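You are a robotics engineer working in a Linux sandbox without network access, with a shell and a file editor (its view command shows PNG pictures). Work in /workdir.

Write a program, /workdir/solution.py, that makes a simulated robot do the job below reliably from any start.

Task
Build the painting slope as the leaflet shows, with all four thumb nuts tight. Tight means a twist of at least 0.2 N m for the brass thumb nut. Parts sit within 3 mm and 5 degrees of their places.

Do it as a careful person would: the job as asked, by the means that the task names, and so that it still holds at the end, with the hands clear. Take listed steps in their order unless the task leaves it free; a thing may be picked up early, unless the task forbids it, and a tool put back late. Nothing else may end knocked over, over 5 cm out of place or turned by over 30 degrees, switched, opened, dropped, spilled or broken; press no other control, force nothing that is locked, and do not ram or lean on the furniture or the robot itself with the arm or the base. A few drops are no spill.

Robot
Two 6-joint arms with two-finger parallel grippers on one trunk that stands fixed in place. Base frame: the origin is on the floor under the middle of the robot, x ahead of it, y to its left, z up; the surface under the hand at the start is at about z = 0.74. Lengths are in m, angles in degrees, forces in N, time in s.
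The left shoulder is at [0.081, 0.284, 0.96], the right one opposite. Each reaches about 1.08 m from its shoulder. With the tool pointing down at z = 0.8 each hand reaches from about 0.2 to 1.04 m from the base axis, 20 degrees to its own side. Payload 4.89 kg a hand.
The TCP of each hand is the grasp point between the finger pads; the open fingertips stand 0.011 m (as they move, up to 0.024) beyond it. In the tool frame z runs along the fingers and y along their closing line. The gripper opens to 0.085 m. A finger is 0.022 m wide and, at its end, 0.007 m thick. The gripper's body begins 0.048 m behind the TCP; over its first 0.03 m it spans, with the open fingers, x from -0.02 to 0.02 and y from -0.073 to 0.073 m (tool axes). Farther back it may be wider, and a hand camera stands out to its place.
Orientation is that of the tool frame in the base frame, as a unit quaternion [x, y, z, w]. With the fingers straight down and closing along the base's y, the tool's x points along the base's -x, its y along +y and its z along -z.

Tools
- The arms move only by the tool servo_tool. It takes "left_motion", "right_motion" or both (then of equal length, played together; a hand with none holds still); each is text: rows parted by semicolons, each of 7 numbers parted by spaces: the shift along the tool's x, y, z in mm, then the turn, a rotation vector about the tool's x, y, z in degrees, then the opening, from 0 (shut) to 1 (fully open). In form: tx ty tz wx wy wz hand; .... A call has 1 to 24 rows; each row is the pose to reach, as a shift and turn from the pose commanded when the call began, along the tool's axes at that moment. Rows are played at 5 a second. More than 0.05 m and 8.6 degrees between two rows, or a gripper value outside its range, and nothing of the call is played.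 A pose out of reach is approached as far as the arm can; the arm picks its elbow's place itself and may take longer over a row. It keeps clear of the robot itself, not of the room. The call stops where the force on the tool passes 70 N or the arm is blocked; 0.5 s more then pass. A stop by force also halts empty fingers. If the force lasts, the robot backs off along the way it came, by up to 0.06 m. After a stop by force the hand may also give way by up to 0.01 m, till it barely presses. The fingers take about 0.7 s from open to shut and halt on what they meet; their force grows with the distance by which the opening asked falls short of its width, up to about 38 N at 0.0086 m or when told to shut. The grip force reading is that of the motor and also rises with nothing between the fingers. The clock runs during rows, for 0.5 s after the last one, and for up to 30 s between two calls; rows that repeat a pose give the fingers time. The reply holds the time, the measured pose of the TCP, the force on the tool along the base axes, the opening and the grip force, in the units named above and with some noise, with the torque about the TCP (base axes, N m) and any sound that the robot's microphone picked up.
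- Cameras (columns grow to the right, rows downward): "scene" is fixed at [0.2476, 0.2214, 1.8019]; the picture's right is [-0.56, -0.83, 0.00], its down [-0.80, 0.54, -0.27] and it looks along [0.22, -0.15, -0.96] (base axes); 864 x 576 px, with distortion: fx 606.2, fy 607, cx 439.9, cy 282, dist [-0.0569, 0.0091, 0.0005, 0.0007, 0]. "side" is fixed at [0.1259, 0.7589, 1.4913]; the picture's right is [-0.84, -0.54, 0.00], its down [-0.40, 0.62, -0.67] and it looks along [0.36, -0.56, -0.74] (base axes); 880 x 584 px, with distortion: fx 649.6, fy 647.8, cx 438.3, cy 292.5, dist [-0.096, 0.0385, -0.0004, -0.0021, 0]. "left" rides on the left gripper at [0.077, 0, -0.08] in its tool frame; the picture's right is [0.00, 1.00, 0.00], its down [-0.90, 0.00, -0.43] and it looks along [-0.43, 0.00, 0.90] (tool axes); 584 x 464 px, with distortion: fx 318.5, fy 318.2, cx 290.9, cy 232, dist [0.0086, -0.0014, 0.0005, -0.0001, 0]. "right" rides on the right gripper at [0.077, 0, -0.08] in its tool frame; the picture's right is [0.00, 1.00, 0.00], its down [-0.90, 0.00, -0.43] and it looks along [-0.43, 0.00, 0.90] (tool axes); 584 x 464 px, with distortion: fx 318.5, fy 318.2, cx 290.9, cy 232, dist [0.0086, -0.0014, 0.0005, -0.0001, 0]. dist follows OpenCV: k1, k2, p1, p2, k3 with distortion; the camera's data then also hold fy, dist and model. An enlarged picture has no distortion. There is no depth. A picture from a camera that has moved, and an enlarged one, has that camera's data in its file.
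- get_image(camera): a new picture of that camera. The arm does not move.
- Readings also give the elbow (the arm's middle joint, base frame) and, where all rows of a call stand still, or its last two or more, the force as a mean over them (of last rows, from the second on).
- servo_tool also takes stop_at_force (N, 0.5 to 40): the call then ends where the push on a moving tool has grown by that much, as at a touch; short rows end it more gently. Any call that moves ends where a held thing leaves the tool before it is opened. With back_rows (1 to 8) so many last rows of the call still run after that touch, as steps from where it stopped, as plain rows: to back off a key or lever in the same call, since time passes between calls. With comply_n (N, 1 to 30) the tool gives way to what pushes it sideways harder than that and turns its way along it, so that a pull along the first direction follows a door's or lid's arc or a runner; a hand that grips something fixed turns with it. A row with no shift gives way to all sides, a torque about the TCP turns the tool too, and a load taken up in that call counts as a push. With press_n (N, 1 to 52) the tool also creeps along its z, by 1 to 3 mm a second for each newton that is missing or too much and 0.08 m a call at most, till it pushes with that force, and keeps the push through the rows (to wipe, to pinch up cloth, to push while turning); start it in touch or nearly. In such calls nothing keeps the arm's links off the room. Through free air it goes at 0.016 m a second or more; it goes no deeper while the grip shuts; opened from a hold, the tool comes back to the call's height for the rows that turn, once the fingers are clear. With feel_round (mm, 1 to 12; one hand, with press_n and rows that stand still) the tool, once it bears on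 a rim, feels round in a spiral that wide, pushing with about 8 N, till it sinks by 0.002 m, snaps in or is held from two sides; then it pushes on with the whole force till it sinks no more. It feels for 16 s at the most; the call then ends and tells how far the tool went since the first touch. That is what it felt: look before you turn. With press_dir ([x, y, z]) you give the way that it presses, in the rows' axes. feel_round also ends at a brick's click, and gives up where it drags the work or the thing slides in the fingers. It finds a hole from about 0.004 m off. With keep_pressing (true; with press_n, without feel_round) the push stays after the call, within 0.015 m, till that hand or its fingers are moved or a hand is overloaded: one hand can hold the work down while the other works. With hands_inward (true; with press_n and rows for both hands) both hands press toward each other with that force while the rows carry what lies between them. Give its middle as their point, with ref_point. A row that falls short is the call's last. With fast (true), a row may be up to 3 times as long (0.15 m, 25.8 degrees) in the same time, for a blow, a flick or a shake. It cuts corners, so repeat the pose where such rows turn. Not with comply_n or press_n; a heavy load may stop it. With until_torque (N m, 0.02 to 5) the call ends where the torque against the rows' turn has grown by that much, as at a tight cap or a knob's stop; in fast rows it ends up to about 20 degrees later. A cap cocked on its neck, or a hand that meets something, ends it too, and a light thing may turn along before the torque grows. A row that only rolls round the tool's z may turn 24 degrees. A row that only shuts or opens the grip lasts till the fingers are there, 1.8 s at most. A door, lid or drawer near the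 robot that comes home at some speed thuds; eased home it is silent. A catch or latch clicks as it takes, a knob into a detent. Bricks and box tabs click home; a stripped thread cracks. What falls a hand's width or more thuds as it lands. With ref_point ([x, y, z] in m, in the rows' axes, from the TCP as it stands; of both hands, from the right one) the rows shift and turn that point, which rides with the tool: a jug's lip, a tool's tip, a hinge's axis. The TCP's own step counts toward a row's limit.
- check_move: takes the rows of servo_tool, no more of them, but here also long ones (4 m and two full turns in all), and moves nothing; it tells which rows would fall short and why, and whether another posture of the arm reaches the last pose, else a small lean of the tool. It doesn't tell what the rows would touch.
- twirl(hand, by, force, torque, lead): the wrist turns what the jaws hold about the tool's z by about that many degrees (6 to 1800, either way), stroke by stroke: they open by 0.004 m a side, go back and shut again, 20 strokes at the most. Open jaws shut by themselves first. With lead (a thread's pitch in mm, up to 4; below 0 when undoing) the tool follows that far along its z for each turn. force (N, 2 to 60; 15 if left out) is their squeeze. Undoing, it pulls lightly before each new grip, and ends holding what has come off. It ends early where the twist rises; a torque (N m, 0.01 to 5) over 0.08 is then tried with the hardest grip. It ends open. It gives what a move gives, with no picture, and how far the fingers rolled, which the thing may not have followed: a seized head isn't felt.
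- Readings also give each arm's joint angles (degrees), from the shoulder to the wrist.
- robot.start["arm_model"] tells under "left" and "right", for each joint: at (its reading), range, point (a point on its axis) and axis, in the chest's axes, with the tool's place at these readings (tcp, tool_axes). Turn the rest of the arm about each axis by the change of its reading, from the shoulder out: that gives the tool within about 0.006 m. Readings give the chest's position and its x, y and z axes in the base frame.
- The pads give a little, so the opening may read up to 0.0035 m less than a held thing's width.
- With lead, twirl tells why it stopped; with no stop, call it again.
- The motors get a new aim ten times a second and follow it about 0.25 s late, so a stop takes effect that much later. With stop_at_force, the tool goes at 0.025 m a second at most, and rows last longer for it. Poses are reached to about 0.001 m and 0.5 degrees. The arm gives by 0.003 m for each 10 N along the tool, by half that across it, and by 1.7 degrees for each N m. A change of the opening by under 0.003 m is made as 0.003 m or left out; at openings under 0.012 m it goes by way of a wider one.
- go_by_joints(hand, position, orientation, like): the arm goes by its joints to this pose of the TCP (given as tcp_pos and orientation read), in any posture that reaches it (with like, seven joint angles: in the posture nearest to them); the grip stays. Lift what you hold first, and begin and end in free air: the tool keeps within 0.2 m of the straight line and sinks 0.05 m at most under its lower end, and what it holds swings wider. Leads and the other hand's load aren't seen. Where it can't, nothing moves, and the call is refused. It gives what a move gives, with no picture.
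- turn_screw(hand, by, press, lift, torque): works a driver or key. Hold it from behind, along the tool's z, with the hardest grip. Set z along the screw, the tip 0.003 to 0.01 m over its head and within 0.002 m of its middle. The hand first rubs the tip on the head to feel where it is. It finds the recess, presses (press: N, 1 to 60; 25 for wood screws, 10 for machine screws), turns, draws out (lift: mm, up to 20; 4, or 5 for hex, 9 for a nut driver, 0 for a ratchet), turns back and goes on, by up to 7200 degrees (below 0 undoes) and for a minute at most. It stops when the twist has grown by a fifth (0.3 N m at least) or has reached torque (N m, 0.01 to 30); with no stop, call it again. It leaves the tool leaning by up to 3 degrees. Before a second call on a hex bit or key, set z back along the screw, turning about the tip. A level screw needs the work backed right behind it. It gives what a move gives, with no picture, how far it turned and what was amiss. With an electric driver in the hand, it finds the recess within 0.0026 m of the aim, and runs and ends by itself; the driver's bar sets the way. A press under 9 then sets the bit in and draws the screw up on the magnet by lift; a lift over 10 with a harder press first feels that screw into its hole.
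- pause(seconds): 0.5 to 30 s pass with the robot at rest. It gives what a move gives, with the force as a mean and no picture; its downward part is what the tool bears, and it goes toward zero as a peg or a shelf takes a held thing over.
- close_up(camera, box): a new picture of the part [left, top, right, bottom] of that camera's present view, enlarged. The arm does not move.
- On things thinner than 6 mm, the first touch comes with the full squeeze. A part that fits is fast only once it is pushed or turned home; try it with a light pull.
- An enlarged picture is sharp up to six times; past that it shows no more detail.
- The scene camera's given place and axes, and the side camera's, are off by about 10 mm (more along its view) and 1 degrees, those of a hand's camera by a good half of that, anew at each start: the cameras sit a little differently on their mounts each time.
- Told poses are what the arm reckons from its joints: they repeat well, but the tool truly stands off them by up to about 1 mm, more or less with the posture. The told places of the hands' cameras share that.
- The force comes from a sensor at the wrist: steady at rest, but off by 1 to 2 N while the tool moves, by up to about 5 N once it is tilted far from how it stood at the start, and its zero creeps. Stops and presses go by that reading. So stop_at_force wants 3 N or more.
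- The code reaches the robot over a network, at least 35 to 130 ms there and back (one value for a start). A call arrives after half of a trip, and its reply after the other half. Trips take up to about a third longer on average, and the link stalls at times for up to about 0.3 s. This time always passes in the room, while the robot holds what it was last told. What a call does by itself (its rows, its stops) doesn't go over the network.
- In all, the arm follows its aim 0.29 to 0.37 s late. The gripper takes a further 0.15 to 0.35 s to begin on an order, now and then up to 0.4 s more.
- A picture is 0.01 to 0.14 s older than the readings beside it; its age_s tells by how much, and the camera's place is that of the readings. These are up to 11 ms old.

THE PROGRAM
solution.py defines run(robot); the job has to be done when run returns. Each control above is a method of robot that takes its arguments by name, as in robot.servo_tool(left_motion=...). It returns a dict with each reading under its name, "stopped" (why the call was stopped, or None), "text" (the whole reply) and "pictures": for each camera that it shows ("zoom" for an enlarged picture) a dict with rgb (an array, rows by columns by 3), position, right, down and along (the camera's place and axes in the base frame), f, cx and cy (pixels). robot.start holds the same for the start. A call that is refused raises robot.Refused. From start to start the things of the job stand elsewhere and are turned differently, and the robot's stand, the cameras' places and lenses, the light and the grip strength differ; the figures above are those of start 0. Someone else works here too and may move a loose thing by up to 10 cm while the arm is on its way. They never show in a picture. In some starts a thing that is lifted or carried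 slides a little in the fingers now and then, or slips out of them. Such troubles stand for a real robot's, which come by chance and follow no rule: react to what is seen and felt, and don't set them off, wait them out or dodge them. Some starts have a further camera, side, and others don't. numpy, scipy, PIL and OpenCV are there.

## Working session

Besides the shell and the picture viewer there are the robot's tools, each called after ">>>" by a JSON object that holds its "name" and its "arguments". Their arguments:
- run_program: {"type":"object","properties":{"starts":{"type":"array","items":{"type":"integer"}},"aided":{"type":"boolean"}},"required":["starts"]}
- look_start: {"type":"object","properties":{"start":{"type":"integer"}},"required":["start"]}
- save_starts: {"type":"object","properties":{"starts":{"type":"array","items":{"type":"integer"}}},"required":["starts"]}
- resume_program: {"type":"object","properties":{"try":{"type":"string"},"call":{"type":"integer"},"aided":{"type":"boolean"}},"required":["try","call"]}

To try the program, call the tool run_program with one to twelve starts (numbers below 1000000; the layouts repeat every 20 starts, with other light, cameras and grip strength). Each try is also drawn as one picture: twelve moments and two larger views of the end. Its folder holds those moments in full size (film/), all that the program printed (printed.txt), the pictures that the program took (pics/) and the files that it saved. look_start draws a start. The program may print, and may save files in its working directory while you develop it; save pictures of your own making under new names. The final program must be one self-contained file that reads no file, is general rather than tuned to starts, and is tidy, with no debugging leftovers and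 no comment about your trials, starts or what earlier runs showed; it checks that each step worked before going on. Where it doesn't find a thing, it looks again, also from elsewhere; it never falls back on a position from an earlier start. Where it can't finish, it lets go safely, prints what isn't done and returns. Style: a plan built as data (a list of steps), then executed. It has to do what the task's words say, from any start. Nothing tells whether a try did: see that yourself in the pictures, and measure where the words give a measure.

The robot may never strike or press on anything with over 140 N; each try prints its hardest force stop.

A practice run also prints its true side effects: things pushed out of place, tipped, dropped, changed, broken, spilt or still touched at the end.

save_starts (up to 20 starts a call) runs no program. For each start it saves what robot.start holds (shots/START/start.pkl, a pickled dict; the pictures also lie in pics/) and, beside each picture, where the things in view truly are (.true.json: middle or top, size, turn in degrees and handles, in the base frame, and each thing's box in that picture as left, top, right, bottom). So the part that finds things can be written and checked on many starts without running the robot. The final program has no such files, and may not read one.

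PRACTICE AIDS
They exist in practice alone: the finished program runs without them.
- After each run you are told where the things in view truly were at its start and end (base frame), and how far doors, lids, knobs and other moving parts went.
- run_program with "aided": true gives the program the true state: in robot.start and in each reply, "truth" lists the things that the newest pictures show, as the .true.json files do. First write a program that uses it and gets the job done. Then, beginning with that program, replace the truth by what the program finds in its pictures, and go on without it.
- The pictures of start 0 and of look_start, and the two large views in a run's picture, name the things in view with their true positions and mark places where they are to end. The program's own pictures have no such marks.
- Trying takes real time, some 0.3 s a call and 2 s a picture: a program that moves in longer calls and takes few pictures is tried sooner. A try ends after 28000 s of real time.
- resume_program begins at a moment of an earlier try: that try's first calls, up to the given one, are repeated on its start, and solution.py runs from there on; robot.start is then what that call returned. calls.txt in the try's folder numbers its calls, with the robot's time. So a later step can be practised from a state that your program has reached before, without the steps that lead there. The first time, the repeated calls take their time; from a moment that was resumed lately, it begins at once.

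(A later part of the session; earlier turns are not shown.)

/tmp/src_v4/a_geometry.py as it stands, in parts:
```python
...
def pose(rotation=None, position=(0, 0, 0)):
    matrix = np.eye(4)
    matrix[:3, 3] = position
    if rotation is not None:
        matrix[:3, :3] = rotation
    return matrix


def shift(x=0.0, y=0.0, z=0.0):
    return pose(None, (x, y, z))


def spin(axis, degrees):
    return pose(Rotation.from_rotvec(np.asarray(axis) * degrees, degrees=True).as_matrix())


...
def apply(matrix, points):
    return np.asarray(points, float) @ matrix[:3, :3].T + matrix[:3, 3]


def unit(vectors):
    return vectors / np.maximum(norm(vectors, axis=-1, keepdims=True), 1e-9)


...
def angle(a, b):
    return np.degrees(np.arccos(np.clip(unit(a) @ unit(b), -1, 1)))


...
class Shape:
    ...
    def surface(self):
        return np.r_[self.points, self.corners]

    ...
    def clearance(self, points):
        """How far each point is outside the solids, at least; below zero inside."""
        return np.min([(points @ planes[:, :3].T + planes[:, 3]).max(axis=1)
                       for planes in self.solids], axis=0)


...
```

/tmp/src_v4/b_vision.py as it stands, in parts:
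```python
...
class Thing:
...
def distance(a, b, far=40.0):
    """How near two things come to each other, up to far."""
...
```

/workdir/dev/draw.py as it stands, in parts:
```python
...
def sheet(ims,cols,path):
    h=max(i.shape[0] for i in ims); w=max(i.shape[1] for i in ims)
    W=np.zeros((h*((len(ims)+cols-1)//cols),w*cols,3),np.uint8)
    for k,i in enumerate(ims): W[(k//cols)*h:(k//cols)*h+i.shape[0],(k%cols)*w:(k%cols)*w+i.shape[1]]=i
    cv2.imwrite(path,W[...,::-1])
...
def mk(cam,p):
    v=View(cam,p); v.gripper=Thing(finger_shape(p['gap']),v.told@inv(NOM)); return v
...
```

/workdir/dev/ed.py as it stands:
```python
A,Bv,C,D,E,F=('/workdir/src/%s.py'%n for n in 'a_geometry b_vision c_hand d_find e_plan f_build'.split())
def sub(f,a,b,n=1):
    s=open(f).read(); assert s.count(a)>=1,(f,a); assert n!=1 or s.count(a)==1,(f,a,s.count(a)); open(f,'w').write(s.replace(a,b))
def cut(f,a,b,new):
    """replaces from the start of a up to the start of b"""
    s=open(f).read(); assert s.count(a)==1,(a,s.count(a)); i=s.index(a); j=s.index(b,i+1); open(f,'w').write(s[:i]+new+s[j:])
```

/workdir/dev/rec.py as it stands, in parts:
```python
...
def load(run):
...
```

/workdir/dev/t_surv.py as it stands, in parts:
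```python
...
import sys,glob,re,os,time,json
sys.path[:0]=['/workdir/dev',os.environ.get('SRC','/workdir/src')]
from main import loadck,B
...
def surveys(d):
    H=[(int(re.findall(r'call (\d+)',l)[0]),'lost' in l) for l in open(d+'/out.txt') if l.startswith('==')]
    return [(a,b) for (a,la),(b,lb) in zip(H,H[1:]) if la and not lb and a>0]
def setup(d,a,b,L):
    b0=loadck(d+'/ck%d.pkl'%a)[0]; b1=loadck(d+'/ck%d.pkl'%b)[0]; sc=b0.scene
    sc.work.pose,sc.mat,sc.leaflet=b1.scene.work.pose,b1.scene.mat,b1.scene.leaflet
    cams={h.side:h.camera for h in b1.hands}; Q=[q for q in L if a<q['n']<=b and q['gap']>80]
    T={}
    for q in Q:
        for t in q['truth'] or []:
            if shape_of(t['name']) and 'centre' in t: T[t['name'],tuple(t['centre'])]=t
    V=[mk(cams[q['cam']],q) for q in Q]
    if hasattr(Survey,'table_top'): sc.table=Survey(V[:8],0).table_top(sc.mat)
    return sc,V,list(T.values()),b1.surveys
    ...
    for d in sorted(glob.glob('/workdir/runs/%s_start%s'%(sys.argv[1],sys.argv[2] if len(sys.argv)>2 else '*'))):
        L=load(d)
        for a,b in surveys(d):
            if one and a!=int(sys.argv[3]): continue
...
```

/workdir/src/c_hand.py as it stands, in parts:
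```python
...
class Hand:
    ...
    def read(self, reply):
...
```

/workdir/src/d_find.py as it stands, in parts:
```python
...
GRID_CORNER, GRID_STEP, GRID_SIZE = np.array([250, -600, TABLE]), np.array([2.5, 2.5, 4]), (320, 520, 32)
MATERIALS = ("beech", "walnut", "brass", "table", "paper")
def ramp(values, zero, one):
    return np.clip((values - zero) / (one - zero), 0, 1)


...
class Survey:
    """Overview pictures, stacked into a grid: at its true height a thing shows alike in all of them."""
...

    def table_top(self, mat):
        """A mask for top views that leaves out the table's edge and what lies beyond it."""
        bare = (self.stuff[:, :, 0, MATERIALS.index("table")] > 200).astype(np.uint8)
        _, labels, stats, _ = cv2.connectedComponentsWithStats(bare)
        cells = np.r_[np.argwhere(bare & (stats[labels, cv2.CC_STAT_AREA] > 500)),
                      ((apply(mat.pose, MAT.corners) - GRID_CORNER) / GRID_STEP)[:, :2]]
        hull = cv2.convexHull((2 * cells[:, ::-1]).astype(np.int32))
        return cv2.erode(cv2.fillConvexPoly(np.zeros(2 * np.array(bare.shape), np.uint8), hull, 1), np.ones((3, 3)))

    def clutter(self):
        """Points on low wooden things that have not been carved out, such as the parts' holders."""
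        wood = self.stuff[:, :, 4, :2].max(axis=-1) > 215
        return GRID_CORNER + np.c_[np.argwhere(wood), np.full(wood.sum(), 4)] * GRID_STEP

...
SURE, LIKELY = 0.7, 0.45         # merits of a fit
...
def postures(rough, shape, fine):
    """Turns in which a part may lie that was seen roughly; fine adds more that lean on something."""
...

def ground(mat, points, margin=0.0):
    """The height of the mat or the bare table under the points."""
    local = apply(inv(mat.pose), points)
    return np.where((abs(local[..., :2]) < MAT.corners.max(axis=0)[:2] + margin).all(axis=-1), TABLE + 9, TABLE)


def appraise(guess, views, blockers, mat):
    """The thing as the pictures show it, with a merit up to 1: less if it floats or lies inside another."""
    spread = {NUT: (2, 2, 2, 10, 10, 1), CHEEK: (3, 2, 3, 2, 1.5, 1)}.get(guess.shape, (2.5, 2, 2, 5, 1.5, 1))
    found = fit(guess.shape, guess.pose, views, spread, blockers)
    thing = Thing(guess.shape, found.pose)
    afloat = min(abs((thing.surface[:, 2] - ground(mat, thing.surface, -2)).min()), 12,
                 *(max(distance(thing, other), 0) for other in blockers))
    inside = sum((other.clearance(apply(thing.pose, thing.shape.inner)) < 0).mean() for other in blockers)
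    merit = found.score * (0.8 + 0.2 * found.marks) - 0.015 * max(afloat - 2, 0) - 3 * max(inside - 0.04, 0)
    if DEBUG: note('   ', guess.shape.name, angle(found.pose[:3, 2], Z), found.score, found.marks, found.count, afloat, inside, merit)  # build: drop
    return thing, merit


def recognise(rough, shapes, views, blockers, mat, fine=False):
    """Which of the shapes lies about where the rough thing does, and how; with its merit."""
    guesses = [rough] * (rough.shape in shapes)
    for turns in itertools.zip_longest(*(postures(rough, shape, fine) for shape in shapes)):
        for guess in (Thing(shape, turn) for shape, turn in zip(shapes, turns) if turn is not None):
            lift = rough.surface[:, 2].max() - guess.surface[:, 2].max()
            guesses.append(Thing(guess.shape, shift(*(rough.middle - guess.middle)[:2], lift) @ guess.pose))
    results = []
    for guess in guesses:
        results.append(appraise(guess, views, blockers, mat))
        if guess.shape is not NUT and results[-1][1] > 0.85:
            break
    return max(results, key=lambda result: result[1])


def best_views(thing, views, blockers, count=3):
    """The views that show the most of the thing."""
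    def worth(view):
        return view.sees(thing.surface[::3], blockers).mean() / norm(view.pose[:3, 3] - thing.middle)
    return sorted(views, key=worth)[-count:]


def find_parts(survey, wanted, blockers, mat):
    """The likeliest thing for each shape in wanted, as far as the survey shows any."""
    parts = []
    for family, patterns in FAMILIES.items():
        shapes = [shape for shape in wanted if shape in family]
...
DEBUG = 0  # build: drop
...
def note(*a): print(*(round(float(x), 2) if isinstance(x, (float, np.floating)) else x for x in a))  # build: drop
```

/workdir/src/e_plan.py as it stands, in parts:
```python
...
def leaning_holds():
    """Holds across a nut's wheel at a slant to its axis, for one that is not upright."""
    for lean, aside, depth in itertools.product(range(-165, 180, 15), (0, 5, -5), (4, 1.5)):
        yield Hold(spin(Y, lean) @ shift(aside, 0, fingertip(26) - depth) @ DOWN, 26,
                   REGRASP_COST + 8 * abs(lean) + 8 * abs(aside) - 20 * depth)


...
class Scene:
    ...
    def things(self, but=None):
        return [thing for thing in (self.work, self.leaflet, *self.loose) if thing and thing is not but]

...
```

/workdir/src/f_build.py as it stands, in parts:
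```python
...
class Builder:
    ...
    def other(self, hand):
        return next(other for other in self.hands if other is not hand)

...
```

```bash
cd /workdir; cat > /tmp/e4.py <<'E'
import sys; sys.path.insert(0,'/workdir/dev')
from ed import *
sub(D,'''            break
    return max(results, key=lambda result: result[1])
''','''            break
    thing, merit = max(results, key=lambda result: result[1])
    if thing.shape is not NUT and LIKELY - 0.1 < merit < SURE:        # its long edges may fit, but not its ends
        results += [appraise(Thing(thing.shape, thing.pose @ shift(slide)), views, blockers, mat)
                    for slide in (-36, -24, -12, 12, 24, 36)]
    return max(results, key=lambda result: result[1])
''')
E
python /tmp/e4.py; awk '/^== 12 thumb nut 3/{p=1} p' runs/022_start116/out.txt | grep -E "^(==|insp|laid|thumb|DROP|  loose|grasp)" | cut -c1-130 | head -150
```

```text
== 12 thumb nut 3 call 696  real 2279 cpu 184
inspected right nut 0.86 [ 783.97 -204.01  756.83] [-0.65  0.4   0.52] 3.43
grasp right 633.83 True 38 [ 0.    0.   20.03  0.    0.    0.  ] 0.01 3.43
laid [506.91  54.61 756.  ] 1.88 1.88
inspected left nut 0.76 [507.01  54.43 757.04] [ 0.1  -0.18  1.04] 1.65
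grasp left 444.83 True 38 [ 0.    0.   20.03  0.    0.   45.  ] 0.0 1.65
DROP nut 35/54 [668.93  59.02 859.53] call 729
thumb nut 3: dropped
== 12 thumb nut 3 call 732 lost real 2413 cpu 200
  loose nut [660.31 -46.67 755.31] 174.18 0.01
  loose nut [639.5   50.18 756.33] 177.25 -0.03
== 12 thumb nut 3 call 767  real 2495 cpu 217
inspected right nut 0.73 [660.33 -46.01 756.62] [0.02 0.65 1.31] 176.85
grasp right 2474.42 False 38 [  -6.94    0.    -22.02 -173.87    0.     46.59] -0.01 26.85
laid [478.97  54.52 762.5 ] 152.23 50.0
inspected left nut 0.8 [481.84  55.33 762.62] [2.87 0.81 0.12] 88.04
grasp left 1530.08 False 38 [  0.    14.17  14.17 -35.18  35.18  84.92] -0.27 43.04
laid [492.01  54.52 756.  ] 43.59 43.59
inspected left nut 0.73 [492.67  54.35 756.5 ] [ 0.66 -0.17  0.5 ] 2.95
grasp left 444.41 True 38 [ 0.    0.   20.03  0.    0.   90.  ] 0.0 2.95
thumb nut 3: in place
== 13 thumb nut 4 call 829  real 2977 cpu 240
inspected left nut 0.66 [640.31  50.83 755.96] [ 0.8   0.66 -0.38] 178.9
grasp left 2673.0 False 32 [  2.92   5.05 -21.77 -83.33 144.33  10.97] -0.02 14.01
laid [478.82  54.52 763.12] 165.49 50.0
inspected left nut 0.38 [477.31  53.33 762.21] [-1.51 -1.2  -0.9 ] 111.33
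thumb nut 4: the nut is not where it was seen
== 13 thumb nut 4 call 849 lost real 3032 cpu 250
  loose nut [466.33  53.84 751.78] 4.8 124.18
== 13 thumb nut 4 call 887  real 3104 cpu 269
inspected left nut 0.65 [467.09  54.45 755.76] [0.76 0.62 3.98] 178.32
grasp left 2520.99 False 38 [  -1.      0.    -23.06 -178.46    0.     23.49] -0.07 13.42
laid [478.77  54.71 763.12] 165.76 50.0
inspected left nut 0.28 [477.67  55.06 761.11] [-1.11  0.36 -2.01] 95.4
thumb nut 4: the nut is not where it was seen
== 13 thumb nut 4 call 907 lost real 3166 cpu 279
  loose nut [464.33  55.73 756.51] 178.5 -0.01
== 13 thumb nut 4 call 942  real 3235 cpu 298
inspected right nut 0.73 [463.67  55.65 756.78] [-0.65 -0.07  0.27] 176.62
grasp right 2449.61 False 38 [  -6.94    0.    -22.02 -173.87    0.     46.59] -0.18 26.73
laid [478.75  54.66 762.49] 152.08 50.0
inspected right nut 0.78 [481.11  54.51 762.31] [ 2.37 -0.15 -0.18] 88.92
grasp right 1646.4 False 38 [  0.    17.35  10.02 -46.72  46.72  80.93] -0.52 28.92
laid [507.72  54.67 758.91] 62.85 35.0
inspected right nut 0.89 [511.25  55.31 757.23] [ 3.53  0.64 -1.67] 3.18
grasp right 618.16 True 38 [ 0.    0.   20.03  0.    0.   15.  ] 15.0 3.18
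laid [506.79  54.67 756.  ] 1.43 1.43
inspected right nut 0.88 [507.33  54.84 756.65] [0.54 0.17 0.65] 2.88
grasp right 616.56 True 38 [  0.     0.    20.03   0.     0.   120.  ] -15.01 2.88
laid [506.79  54.67 756.  ] 0.75 0.75
inspected right nut 0.89 [506.7   54.92 756.77] [-0.09  0.26  0.77] 2.62
grasp right 630.97 True 38 [  0.     0.    20.03   0.     0.   -30.  ] -30.0 2.62
laid [506.79  54.67 756.  ] 1.43 1.43
inspected right nut 0.9 [507.31  54.42 756.51] [ 0.52 -0.25  0.51] 2.8
grasp right 631.36 True 38 [  0.     0.    20.03   0.     0.   120.  ] 30.0 2.8
laid [506.79  54.67 756.  ] 0.59 0.59
inspected right nut 0.88 [506.68  54.37 756.62] [-0.11 -0.3   0.62] 2.98
grasp right 646.61 True 38 [  0.     0.    20.03   0.     0.   -45.  ] -45.0 2.98
laid [506.79  54.67 756.  ] 1.42 1.42
inspected right nut 0.9 [507.16  54.96 756.64] [0.37 0.29 0.64] 2.81
grasp right 646.46 True 38 [ 0.    0.   20.03  0.    0.   90.  ] 45.01 2.81
laid [506.79  54.67 756.  ] 1.41 1.41
thumb nut 4: no nut could be taken the right way
== 13 thumb nut 4 call 1070 lost real 3499 cpu 359
  loose nut [507.21  55.09 756.6 ] 6.52 -179.81
== 13 thumb nut 4 call 1107  real 3549 cpu 373
inspected right nut 0.88 [506.97  54.81 756.97] [-0.23 -0.27  0.37] 2.88
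grasp right 661.53 True 38 [  0.     0.    20.03   0.     0.   -60.  ] -60.0 2.88
laid [506.8  54.6 756. ] 1.99 1.99
inspected right nut 0.89 [507.27  54.39 756.54] [ 0.46 -0.21  0.54] 2.92
grasp right 661.59 True 38 [  0.     0.    20.03   0.     0.   105.  ] 60.0 2.92
laid [506.8  54.6 756. ] 1.71 1.71
inspected right nut 0.89 [507.07  54.93 756.51] [0.26 0.33 0.51] 3.1
grasp right 677.03 True 38 [ 0.    0.   20.03  0.    0.   75.  ] 75.0 3.1
laid [506.8  54.6 756. ] 1.11 1.11
inspected right nut 0.87 [507.45  54.92 756.33] [0.64 0.32 0.33] 2.55
grasp right 675.99 True 38 [  0.     0.    20.03   0.     0.   -75.  ] -75.0 2.55
laid [506.8  54.6 756. ] 1.58 1.58
inspected right nut 0.87 [506.8   55.01 756.67] [-0.    0.41  0.67] 2.87
grasp right 691.45 True 38 [  0.     0.    20.03  -0.    -0.   -90.  ] -90.0 2.87
laid [506.8  54.6 756. ] 1.94 1.94
inspected right nut 0.87 [507.12  55.15 756.42] [0.32 0.55 0.42] 3.62
grasp right 693.08 True 38 [ 0.    0.   20.03  0.    0.   30.  ] 89.95 3.62
laid [506.8  54.6 756. ] 2.12 2.12
inspected right nut 0.87 [507.38  55.75 756.54] [0.57 1.15 0.54] 3.01
grasp right 707.18 True 38 [   0.      0.     20.03   -0.     -0.   -105.  ] -105.0 3.01
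laid [506.8  54.6 756. ] 2.15 2.15
inspected right nut 0.88 [506.97  54.5  756.79] [ 0.16 -0.11  0.79] 2.96
grasp right 706.56 True 38 [  0.     0.    20.03   0.     0.   105.  ] 105.0 2.96
laid [506.8  54.6 756. ] 0.95 0.95
thumb nut 4: no nut could be taken the right way
== 13 thumb nut 4 call 1236 lost real 3842 cpu 445
  loose nut [508.08  55.17 756.52] 4.08 179.92
== 13 thumb nut 4 call 1272  real 3909 cpu 462
inspected left nut 0.73 [507.79  55.51 756.82] [-0.29  0.34  0.3 ] 2.71
grasp left 743.66 True 38 [  0.     0.    20.03   0.     0.   120.  ] 120.0 2.71
DROP nut 21/42 [652.3  139.35 841.81] call 1287
thumb nut 4: dropped
== 13 thumb nut 4 call 1290 lost real 3961 cpu 472
  loose nut [630.22 135.94 757.1 ] 177.7 0.0
== 13 thumb nut 4 call 1328  real 4028 cpu 491
inspected right nut 0.76 [630.   135.87 756.14] [-0.22 -0.07 -0.96] 177.35
grasp right 2802.76 False 32 [  2.92   5.05 -21.77 -83.33 144.33  10.97] 0.19 12.41
laid [478.59  54.76 763.13] 166.76 50.0
inspected right nut 0.26 [476.98  54.75 761.81] [-1.61 -0.01 -1.33] 91.33
thumb nut 4: the nut is not where it was seen
== 13 thumb nut 4 call 1350 lost real 4089 cpu 504
  loose nut [466.14  57.1  756.92] 179.62 -0.0
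== 13 thumb nut 4 call 1386  real 4147 cpu 518
inspected left nut 0.66 [466.2   57.38 756.25] [ 0.06  0.28 -0.67] 177.64
grasp left 2642.01 False 38 [ -6.7   -1.8  -22.02 168.77  22.22 -45.22] -14.81 27.76
laid [478.88  54.59 762.43] 151.24 50.0
inspected left nut 0.8 [482.9   52.44 762.28] [ 4.02 -2.15 -0.15] 88.39
grasp left 1832.17 False 38 [  5.04  18.81  12.4  -29.36  38.26  70.88] -5.36 45.37
laid [507.28  54.6  757.31] 45.3 35.0
inspected right nut 0.89 [508.93  54.08 756.78] [ 1.65 -0.51 -0.53] 2.67
grasp right 921.31 True 38 [  0.     0.    20.03   0.     0.   -30.  ] -119.94 2.67
laid [506.92  54.6  756.  ] 2.7 2.7
inspected right nut 0.87 [506.92  54.65 756.8 ] [-0.    0.05  0.8 ] 3.87
grasp right 938.45 True 38 [  0.     0.    20.03   0.     0.   135.  ] 135.0 3.87
laid [506.92  54.6  756.  ] 5.84 5.84
inspected right nut 0.88 [507.14  54.65 756.27] [0.22 0.05 0.27] 2.68
grasp right 951.16 True 38 [ 0.    0.   20.03  0.    0.   60.  ] 150.0 2.68
laid [506.92  54.6  756.  ] 5.35 5.35
inspected left nut 0.75 [507.59  55.37 756.59] [0.67 0.78 0.59] 1.73
grasp left 956.59 True 38 [   0.      0.     20.03   -0.     -0.   -135.  ] -135.0 1.73
thumb nut 4: in place
== 13 thumb nut 4 call 1502 lost real 4653 cpu 569
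```

```bash
cd /workdir; python - <<'E'
import sys; sys.path.insert(0,'/workdir/dev')
from ed import *
sub(E,'REGRASP_COST + 8 * abs(lean) + 8 * abs(aside) - 20 * depth)','REGRASP_COST + 8 * abs(lean) + 400 * (abs(lean) > 150) + 8 * abs(aside) - 20 * depth)')
E
rm -rf /tmp/src_v5; cp -r src /tmp/src_v5; (SRC=/tmp/src_v5 nohup python dev/t_surv.py '02[12]' > /tmp/surv_v5.txt 2>&1 &) ; sleep 570; cat /tmp/surv_v4.txt | grep -E "MISS|false|undone"; wc -l /tmp/surv_v?.txt
```

```text
022_start100 313 16 13s   MISS[thin rail [322.0, 246.0, 751.0] tilt 26] false[thin rail [319.0, 246.0, 742.0]]
022_start101 96 16 11s   MISS[nut [446.0, -258.0, 752.0] tilt 49] false[nut [517.0, -236.0, 744.0]]
022_start101 215 16 10s   MISS[nut [446.0, -258.0, 752.0] tilt 48] false[nut [738.0, -245.0, 745.0]]
022_start101 414 16 11s   MISS[nut [446.0, -258.0, 752.0] tilt 48] false[nut [1022.0, -305.0, 751.0]]
022_start101 656 16 10s   MISS[nut [737.0, 173.0, 807.0] tilt 64] false[nut [739.0, -249.0, 744.0]]
022_start114 72 16 11s   MISS[cheek [657.0, 141.0, 811.0] tilt 0]
022_start114 330 16 12s   MISS[slat [687.0, 161.0, 811.0] tilt 20] false[slat [397.0, 526.0, 760.0]]
022_start114 378 16 10s   MISS[slat [687.0, 161.0, 811.0] tilt 20] false[slat [393.0, 523.0, 756.0]]
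022_start114 457 16 12s   MISS[slat [727.0, 129.0, 812.0] tilt 92] false[slat [392.0, 579.0, 736.0]]
022_start114 537 16 13s   MISS[slat [727.0, 129.0, 812.0] tilt 92] false[slat [396.0, 553.0, 749.0]]
022_start114 616 16 12s   MISS[slat [727.0, 129.0, 812.0] tilt 92] false[slat [402.0, 470.0, 844.0]]
022_start114 693 16 12s   MISS[slat [727.0, 129.0, 812.0] tilt 92] false[slat [396.0, 463.0, 754.0]]
022_start114 735 16 12s   MISS[slat [727.0, 129.0, 812.0] tilt 92] false[slat [396.0, 544.0, 752.0]]
022_start114 777 16 12s   MISS[slat [727.0, 129.0, 812.0] tilt 92]
022_start114 818 16 12s   MISS[slat [727.0, 129.0, 812.0] tilt 92] false[slat [396.0, 432.0, 756.0]]
022_start114 859 16 9s   MISS[slat [727.0, 129.0, 812.0] tilt 92] false[slat [396.0, 554.0, 748.0]]
022_start114 903 16 12s   MISS[slat [727.0, 129.0, 812.0] tilt 92]
022_start116 732 15 10s   MISS[thin rail [595.0, -870.0, 746.0] tilt 0]
022_start117 462 16 13s   false[thin rail [397.0, 396.0, 826.0]]
022_start117 504 16 11s   false[thin rail [397.0, 362.0, 825.0]]
022_start117 544 16 14s   false[thin rail [399.0, 371.0, 857.0]]
022_start117 587 16 11s   false[thin rail [397.0, 242.0, 822.0]]
022_start117 628 16 11s   false[thin rail [397.0, 432.0, 829.0]]
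022_start117 667 16 11s   false[thin rail [397.0, 407.0, 821.0]]
  78 /tmp/surv_v4.txt
  43 /tmp/surv_v5.txt
 121 total
```

```bash
cd /workdir; sleep 500; echo; cat /tmp/surv_v5.txt | grep -E "MISS|false|undone|Error"; wc -l /tmp/surv_v?.txt
```

```text
021_start108 199 16 11s   MISS[slat [672.0, 118.0, 827.0] tilt 23]
022_start100 97 16 16s   MISS[thin rail [322.0, 246.0, 751.0] tilt 27] false[thin rail [318.0, 246.0, 737.0]]
022_start101 215 16 14s   MISS[nut [446.0, -258.0, 752.0] tilt 48] false[nut [738.0, -245.0, 745.0]]
022_start101 414 16 15s   MISS[nut [446.0, -258.0, 752.0] tilt 48] false[nut [738.0, -249.0, 745.0]]
022_start101 656 16 12s   MISS[nut [737.0, 173.0, 807.0] tilt 64] false[nut [738.0, -245.0, 745.0]]
022_start101 698 16 12s   MISS[nut [737.0, 173.0, 807.0] tilt 64] false[nut [740.0, -258.0, 748.0]]
022_start114 330 16 15s   MISS[slat [687.0, 161.0, 811.0] tilt 20] false[slat [631.0, 312.0, 744.0]]
022_start114 537 16 15s   MISS[slat [727.0, 129.0, 812.0] tilt 92] false[slat [642.0, 306.0, 736.0]]
022_start114 616 16 12s   MISS[slat [727.0, 129.0, 812.0] tilt 92] false[slat [654.0, 95.0, 739.0]]
022_start114 693 16 12s   MISS[slat [727.0, 129.0, 812.0] tilt 92] false[slat [624.0, 120.0, 738.0]]
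022_start114 777 16 12s   MISS[slat [727.0, 129.0, 812.0] tilt 92] false[slat [624.0, 95.0, 738.0]]
022_start114 859 16 11s   MISS[slat [727.0, 129.0, 812.0] tilt 92] false[slat [624.0, 94.0, 743.0]]
022_start114 903 16 10s   MISS[slat [727.0, 129.0, 812.0] tilt 92] false[slat [625.0, 76.0, 741.0]]
022_start116 732 15 9s   MISS[thin rail [595.0, -870.0, 746.0] tilt 0]
022_start117 462 16 10s   false[thin rail [499.0, 57.0, 744.0]]
022_start117 504 16 8s   false[thin rail [506.0, 57.0, 745.0]]
022_start117 544 16 10s   false[thin rail [509.0, 44.0, 786.0]]
022_start117 587 16 9s   false[thin rail [501.0, 54.0, 739.0]]
022_start117 628 16 10s   false[thin rail [502.0, 60.0, 739.0]]
022_start117 667 16 10s   false[thin rail [499.0, 53.0, 742.0]]
  85 /tmp/surv_v4.txt
  85 /tmp/surv_v5.txt
 170 total
```

```bash
cd /workdir; (python dev/t_surv.py 021 108 199 | grep -E "cand slat|start"; python dev/t_surv.py 022 114 330 | grep -E "cand slat|start" ; python dev/t_surv.py 022 114 693 | grep -E "cand slat|start") > /tmp/a.txt & (python dev/t_surv.py 022 100 97 | grep -E "cand t|start";  python dev/t_surv.py 022 101 215 | grep -E "cand nut|start";python dev/t_surv.py 022 101 656 | grep -E "cand nut|start") > /tmp/b.txt; wait; cat /tmp/a.txt /tmp/b.txt
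```

```text
  cand slat [667.5  110.03 827.83] [671.76 124.24 826.9 ] 22.28 0.52
  cand slat [682.57 132.85 783.24] [686.86 144.81 782.95] 115.84 0.47
  cand slat [585.03 363.6  745.15] [589.8  365.27 747.56] 0.95 0.83
021_start108 199 16 9s   MISS[slat [672.0, 118.0, 827.0] tilt 23]
  cand slat [688.83 162.67 807.88] [688.24 163.53 810.07] 17.47 0.62
  cand slat [656.16 109.02 778.71] [657.75 112.51 778.7 ] 25.24 0.13
  cand slat [656.11  68.56 778.4 ] [657.93  67.71 777.9 ] 89.56 0.29
  cand slat [651.83  93.54 775.23] [654.71  91.97 774.21] 1.69 0.09
  cand slat [652.7   69.74 774.05] [655.2   70.28 773.29] 0.79 0.28
  cand slat [668.96 131.91 741.5 ] [670.28 106.42 742.22] 0.83 0.56
  cand slat [629.46 308.47 742.54] [631.02 312.   744.2 ] 3.92 0.62
022_start114 330 16 12s   MISS[slat [687.0, 161.0, 811.0] tilt 20] false[slat [631.0, 312.0, 744.0]]
  cand slat [728.   129.22 814.22] [727.04 129.24 814.06] 90.41 0.57
  cand slat [613.74 130.1  780.32] [617.08 132.41 780.11] 88.6 0.24
  cand slat [624.44  90.98 741.5 ] [623.58 119.96 737.59] 23.98 0.97
022_start114 693 16 9s   MISS[slat [727.0, 129.0, 812.0] tilt 92] false[slat [624.0, 120.0, 738.0]]
  cand thin rail [318.06 247.37 743.61] [318.3  246.03 737.27] 102.88 0.6
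  cand thin rail [331.89 247.34 803.02] [334.36 247.04 800.36] 109.42 0.5
  cand thin rail [322.13 255.44 753.54] [323.36 257.18 754.55] 11.29 -0.01
  cand thin rail [323.14 266.21 754.7 ] [322.28 265.99 751.15] 39.64 0.34
  cand thin rail [320.11 254.94 761.37] [320.76 222.12 772.01] 115.31 0.46
  cand thin rail [336.45 264.55 818.41] [339.62 265.21 820.69] 37.89 0.29
  cand thin rail [329.21 269.07 793.58] [325.85 271.05 793.14] 27.47 0.16
022_start100 97 16 14s   MISS[thin rail [322.0, 246.0, 751.0] tilt 27] false[thin rail [318.0, 246.0, 737.0]]
  cand nut [ 439.1  -263.13  832.65] [ 437.73 -261.46  833.48] 94.9 0.15
  cand nut [ 447.65 -257.99  750.58] [ 445.36 -259.09  749.34] 2.18 0.51
  cand nut [ 517.13 -224.68  745.3 ] [ 516.41 -224.34  746.57] 175.06 0.53
  cand nut [ 617.87 -227.36  745.  ] [ 617.75 -228.38  743.01] 170.25 0.51
  cand nut [ 738.16 -246.68  744.85] [ 737.55 -245.38  745.33] 7.11 0.58
  cand nut [ 731.07 -239.42  768.31] [ 730.21 -239.08  775.44] 8.18 0.42
  cand nut [ 440.25 -214.69  830.03] [ 439.05 -213.61  828.57] 82.58 0.16
022_start101 215 16 12s   MISS[nut [446.0, -258.0, 752.0] tilt 48] false[nut [738.0, -245.0, 745.0]]
  cand nut [ 439.08 -270.71  832.34] [ 437.26 -270.32  833.72] 88.31 0.16
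  cand nut [ 445.2  -259.93  746.55] [ 445.05 -259.07  747.42] 4.68 0.52
  cand nut [738.62 172.33 805.57] [738.78 173.5  806.73] 83.26 0.45
  cand nut [ 737.83 -246.63  744.9 ] [ 737.82 -244.74  745.27] 7.88 0.53
  cand nut [ 475.57 -270.44  819.72] [ 475.72 -269.41  823.12] 96.44 0.23
022_start101 656 16 9s   MISS[nut [737.0, 173.0, 807.0] tilt 64] false[nut [738.0, -245.0, 745.0]]
```

```bash
cd /workdir; cat > /tmp/e5.py <<'E'
import sys; sys.path.insert(0,'/workdir/dev')
from ed import *
cut(D,'def appraise(guess','def best_views(','''def appraise(guess, views, blockers, mat):
    """The thing as the pictures show it, with a merit up to 1: less if it floats, is hidden or lies inside another."""
    spread = {NUT: (2, 2, 2, 10, 10, 1), CHEEK: (3, 2, 3, 2, 1.5, 1)}.get(guess.shape, (2.5, 2, 2, 5, 1.5, 1))
    found = fit(guess.shape, guess.pose, views, spread, blockers)
    thing = Thing(guess.shape, found.pose)
    afloat = min(abs((thing.surface[:, 2] - ground(mat, thing.surface, -2)).min()), 12,
                 *(max(distance(thing, other), 0) for other in blockers))
    inner = apply(thing.pose, thing.shape.inner)
    inside = np.mean(np.min([inner[:, 2] - ground(mat, inner, -2) + 2,
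                             *(other.clearance(inner) for other in blockers)], axis=0) < 0)
    merit = (found.score * (0.8 + 0.2 * found.marks) * ramp(found.count / len(thing.shape.points), 0, 0.4)
             - 0.015 * max(afloat - 2, 0) - 3 * max(inside - 0.04, 0))
    if DEBUG: note('   ', guess.shape.name, angle(found.pose[:3, 2], Z), found.score, found.marks, found.count / len(thing.shape.points), afloat, inside, merit)  # build: drop
    return thing, merit


def recognise(rough, shapes, views, blockers, mat, fine=False):
    """Which of the shapes lies about where the rough thing does, and how; with its merit."""
    guesses = [rough] * (rough.shape in shapes)
    for turns in itertools.zip_longest(*(postures(rough, shape, fine) for shape in shapes)):
        for guess in (Thing(shape, turn) for shape, turn in zip(shapes, turns) if turn is not None):
            lift = rough.surface[:, 2].max() - guess.surface[:, 2].max()
            guesses.append(Thing(guess.shape, shift(*(rough.middle - guess.middle)[:2], lift) @ guess.pose))
    results = []
    for guess in guesses:
        results.append(appraise(guess, views, blockers, mat))
        if guess.shape is not NUT and results[-1][1] > 0.85:
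            break
    for _ in range(3):
        thing, merit = max(results, key=lambda result: result[1])
        if not LIKELY - 0.1 < merit < SURE + 0.05:
            break
        results += [appraise(Thing(thing.shape, near), views, blockers, mat) for near in variations(thing)]
        if max(merit for _, merit in results) < merit + 0.03:
            break
    return max(results, key=lambda result: result[1])


''')
sub(D,'def ground(mat','''def variations(thing):
    """Poses near one that fits only in part: a nut tipped each way, a long part slid, pitched or rolled."""
    if thing.shape is NUT:
        return [thing.pose @ spin(Z, turn) @ spin(X, lean) for turn in range(0, 360, 60) for lean in (25, 50)]
    level = unit(np.cross(Z, thing.pose[:3, 0])) @ thing.pose[:3, :3]
    return [thing.pose @ move for way in (1, -1)
            for move in (*(shift(way * slide) for slide in (7, 18, 30)), spin(level, way * 3), spin(X, way * 15))]


def ground(mat''')
E
python /tmp/e5.py;  (python dev/t_surv.py 021 108 199 | grep -E "cand slat|start"; python dev/t_surv.py 022 114 330 | grep -E "cand slat|start" ; python dev/t_surv.py 022 114 693 | grep -E "cand slat|start") > /tmp/a.txt & (python dev/t_surv.py 022 100 97 | grep -E "cand t|start";  python dev/t_surv.py 022 101 215 | grep -E "cand nut|start";python dev/t_surv.py 022 101 656 | grep -E "cand nut|start") > /tmp/b.txt; wait; cat /tmp/a.txt /tmp/b.txt
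```

```text
  cand slat [667.5  110.03 827.83] [671.5  117.41 827.29] 22.54 0.81
021_start108 199 16 9s  
  cand slat [688.83 162.67 807.88] [688.08 162.39 810.25] 20.0 0.82
022_start114 330 16 9s  
  cand slat [728.   129.22 814.22] [727.58 129.71 812.94] 90.21 0.58
  cand slat [613.74 130.1  780.32] [617.08 132.41 780.11] 88.6 0.24
  cand slat [624.44  90.98 741.5 ] [624.67  94.63 735.59] 115.36 -2.67
  cand slat [613.3  109.47 787.31] [614.68 106.98 792.03] 26.56 0.33
  cand slat [643.38 110.58 742.35] [643.05 107.12 736.59] 90.18 -2.63
  cand slat [721.89 134.99 833.7 ] [722.46 133.18 839.28] 10.95 0.12
  cand slat [708.92 129.11 846.23] [709.62 127.74 844.06] 117.68 0.26
022_start114 693 16 12s  
  cand thin rail [318.06 247.37 743.61] [321.23 246.07 750.63] 23.12 0.81
022_start100 97 16 12s  
  cand nut [ 439.1  -263.13  832.65] [ 437.73 -261.46  833.48] 94.9 0.15
  cand nut [ 447.65 -257.99  750.58] [ 446.12 -258.02  751.87] 51.3 0.73
022_start101 215 16 12s  
  cand nut [ 439.08 -270.71  832.34] [ 437.26 -270.32  833.72] 88.31 0.16
  cand nut [ 445.2  -259.93  746.55] [ 445.58 -258.45  751.58] 49.98 0.75
  cand nut [738.62 172.33 805.57] [738.02 172.96 808.01] 64.84 0.78
022_start101 656 16 12s  
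```

```bash
cd /workdir; python - <<'E'
s=open('/workdir/dev/t_surv.py').read()
s=s.replace("if la and not lb and a>0]","if la and not lb and (a>0)!=bool(os.environ.get('FIRST'))]")
s=s.replace("sc=b0.scene\n","sc=b0.scene\n    if a==0: sc=b1.scene; sc.loose=[]\n")
s=s.replace("    V=[mk(cams","    if a==0: Q=Q[:8]+[q for q in Q[8:] if q['cam']==Q[-1]['cam']]\n    V=[mk(cams")
s=s.replace("        L=load(d)\n        for a,b","        if not os.path.exists(d+'/ck0.pkl'): continue\n        L=load(d)\n        for a,b")
open('/workdir/dev/t_surv.py','w').write(s)
E
for d in runs/*; do [ -e $d/ck0.pkl ] && echo -n "$(basename $d) "; done; echo
rm -rf /tmp/src_v5; cp -r src /tmp/src_v5; (SRC=/tmp/src_v5 nohup python dev/t_surv.py '02[12]' > /tmp/surv_v5.txt 2>&1 &) ; (FIRST=1 SRC=/tmp/src_v5 nohup python dev/t_surv.py '0[12]*' > /tmp/surv_v5f.txt 2>&1 &); sleep 560; cat /tmp/surv_v5f.txt
```

```text
007_start4 009_start14 009_start2 009_start8 011_start2 012_start2 012_start3 012_start4 012_start7 013_start0 013_start1 013_start15 013_start16 013_start2 013_start7 015_start1 015_start13 015_start15 015_start18 015_start2 015_start3 015_start7 021_start103 021_start104 021_start105 021_start106 021_start108 021_start109 021_start110 021_start15 022_start100 022_start101 022_start111 022_start112 022_start114 022_start116 022_start117 022_start119 
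011_start2 0 16 20s  
012_start2 0 16 17s  
012_start3 0 16 18s  
012_start4 0 16 17s  
013_start0 0 16 19s  
013_start1 0 16 17s  
013_start15 0 16 31s   MISS[tie bar [372.0, -331.0, 745.0] tilt 90] false[thin rail [424.0, 35.0, 836.0]]
013_start16 0 15 15s  
013_start2 0 16 16s  
013_start7 0 16 17s  
015_start1 0 16 18s  
015_start13 0 16 17s  
015_start15 0 16 31s   MISS[tie bar [372.0, -331.0, 745.0] tilt 90]
015_start18 0 16 23s  
015_start2 0 16 16s  
015_start3 0 16 16s  
015_start7 0 16 20s  
021_start103 0 16 16s  
021_start104 0 16 19s  
021_start105 0 16 27s  
021_start106 0 16 19s  
021_start108 0 16 23s  
021_start109 0 16 18s  
021_start110 0 16 17s  
021_start15 0 16 27s   MISS[tie bar [372.0, -331.0, 745.0] tilt 90] false[tie bar [416.0, 51.0, 834.0]]
```

```bash
cd /workdir; cat > /tmp/t3.py <<'E'
import sys,os; sys.path[:0]=['/workdir/dev']; os.environ['FIRST']='1'
from t_surv import *
from draw import *
d='/workdir/runs/021_start15'; L=load(d); a,b=surveys(d)[0]
sc,V,T,seed=setup(d,a,b,L); print([t for t in T if 'tie' in t['name']])
S=Survey(V,seed,[sc.mat,*sc.things()],sc.table)
im=np.dstack([S.stuff[:,:,1,0],S.stuff[:,:,1,3],S.stuff[:,:,1,1]]).copy()
im2=np.dstack([(abs(S.edges[:,:,2])*255).astype(np.uint8)]*3); im2[...,2]=sc.table[::2,::2]*80
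sheet([V[0].rgb,V[1].rgb,im,im2],2,'/workdir/pics/o.png')
E
python /tmp/t3.py; FIRST=1 python dev/t_surv.py 021 15 0 | grep -E "cand t"
```

```text
[{'name': 'notched tie bar', 'centre': [0.372, -0.331, 0.745], 'size': [0.23, 0.01, 0.024], 'yaw': 95.0, 'tilt': 90, 'foot_top_z': [0.74, 0.75]}]
  cand thin rail [417.39  56.75 753.99] [418.02  56.69 755.58] 0.07 0.91
  cand thick ledge [470.18  56.39 761.05] [470.87  57.2  761.93] 0.33 0.84
  cand tie bar [417.25  56.69 749.01] [417.27  57.34 750.51] 113.83 -1.18
  cand thick ledge [415.4   36.47 853.89] [416.34  14.34 830.  ] 90.43 0.48
  cand thin rail [470.18  53.71 748.82] [468.67  53.6  749.1 ] 22.81 -1.82
  cand tie bar [478.68  92.18 754.99] [479.92  94.08 755.89] 76.39 -1.27
  cand tie bar [418.51  36.91 819.89] [416.21  51.06 833.61] 92.28 0.51
  cand tie bar [418.49  41.11 839.88] [417.06  40.71 844.51] 89.97 0.09
  cand thick ledge [419.25  56.38 831.39] [414.15  57.18 822.87] 74.19 0.0
```

View /workdir/pics/o.png

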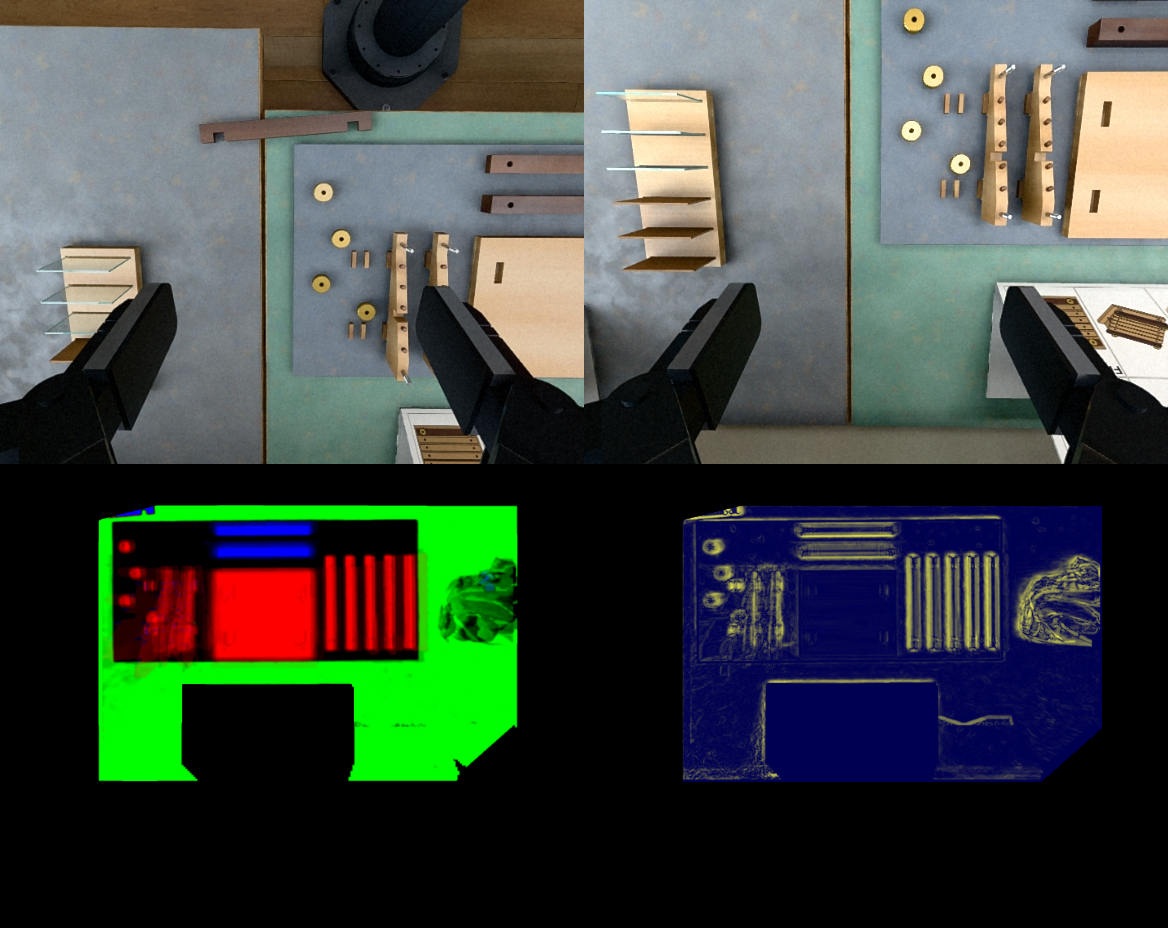

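```bash
cd /workdir; cat > /tmp/e6.py <<'E'
import sys; sys.path.insert(0,'/workdir/dev')
from ed import *
cut(D,'    def table_top(self, mat):','    def clutter(self):','''    def table_top(self, mat):
        """A mask for top views that leaves out the floor; it reaches a little onto tables that adjoin."""
        bare = (self.stuff[:, :, 0, MATERIALS.index("table")] > 200).astype(np.uint8)
        _, labels, stats, _ = cv2.connectedComponentsWithStats(bare)
        cells = np.r_[np.argwhere(bare & (stats[labels, cv2.CC_STAT_AREA] > 500)),
                      ((apply(mat.pose, MAT.corners) - GRID_CORNER) / GRID_STEP)[:, :2]]
        aside = (0, 200 / GRID_STEP[1])
        hull = cv2.convexHull((2 * np.r_[cells - aside, cells + aside][:, ::-1]).astype(np.int32))
        return cv2.erode(cv2.fillConvexPoly(np.zeros(2 * np.array(bare.shape), np.uint8), hull, 1), np.ones((3, 3)))

''')
E
python /tmp/e6.py; FIRST=1 python dev/t_surv.py 021 15 0 | grep -E "cand t|start"; grep -E "MISS|false|undone|Error" /tmp/surv_v5.txt; wc -l /tmp/surv_v5*.txt; tail -9 /tmp/surv_v5f.txt
```

```text
  cand thin rail [417.23  56.24 753.81] [418.02  56.68 755.58] 0.07 0.91
  cand thick ledge [470.55  57.09 760.89] [470.88  57.2  761.93] 0.31 0.84
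  cand tie bar [ 372.23 -329.92  748.14] [ 372.1  -330.34  745.97] 92.6 0.82
021_start15 0 16 31s  
022_start114 616 16 22s   MISS[slat [727.0, 129.0, 812.0] tilt 92] false[slat [634.0, 131.0, 781.0]]
  49 /tmp/surv_v5.txt
  29 /tmp/surv_v5f.txt
  78 total
021_start106 0 16 19s  
021_start108 0 16 23s  
021_start109 0 16 18s  
021_start110 0 16 17s  
021_start15 0 16 27s   MISS[tie bar [372.0, -331.0, 745.0] tilt 90] false[tie bar [416.0, 51.0, 834.0]]
022_start100 0 16 21s  
022_start101 0 16 29s  
022_start111 0 16 26s  
022_start112 0 16 16s  
```

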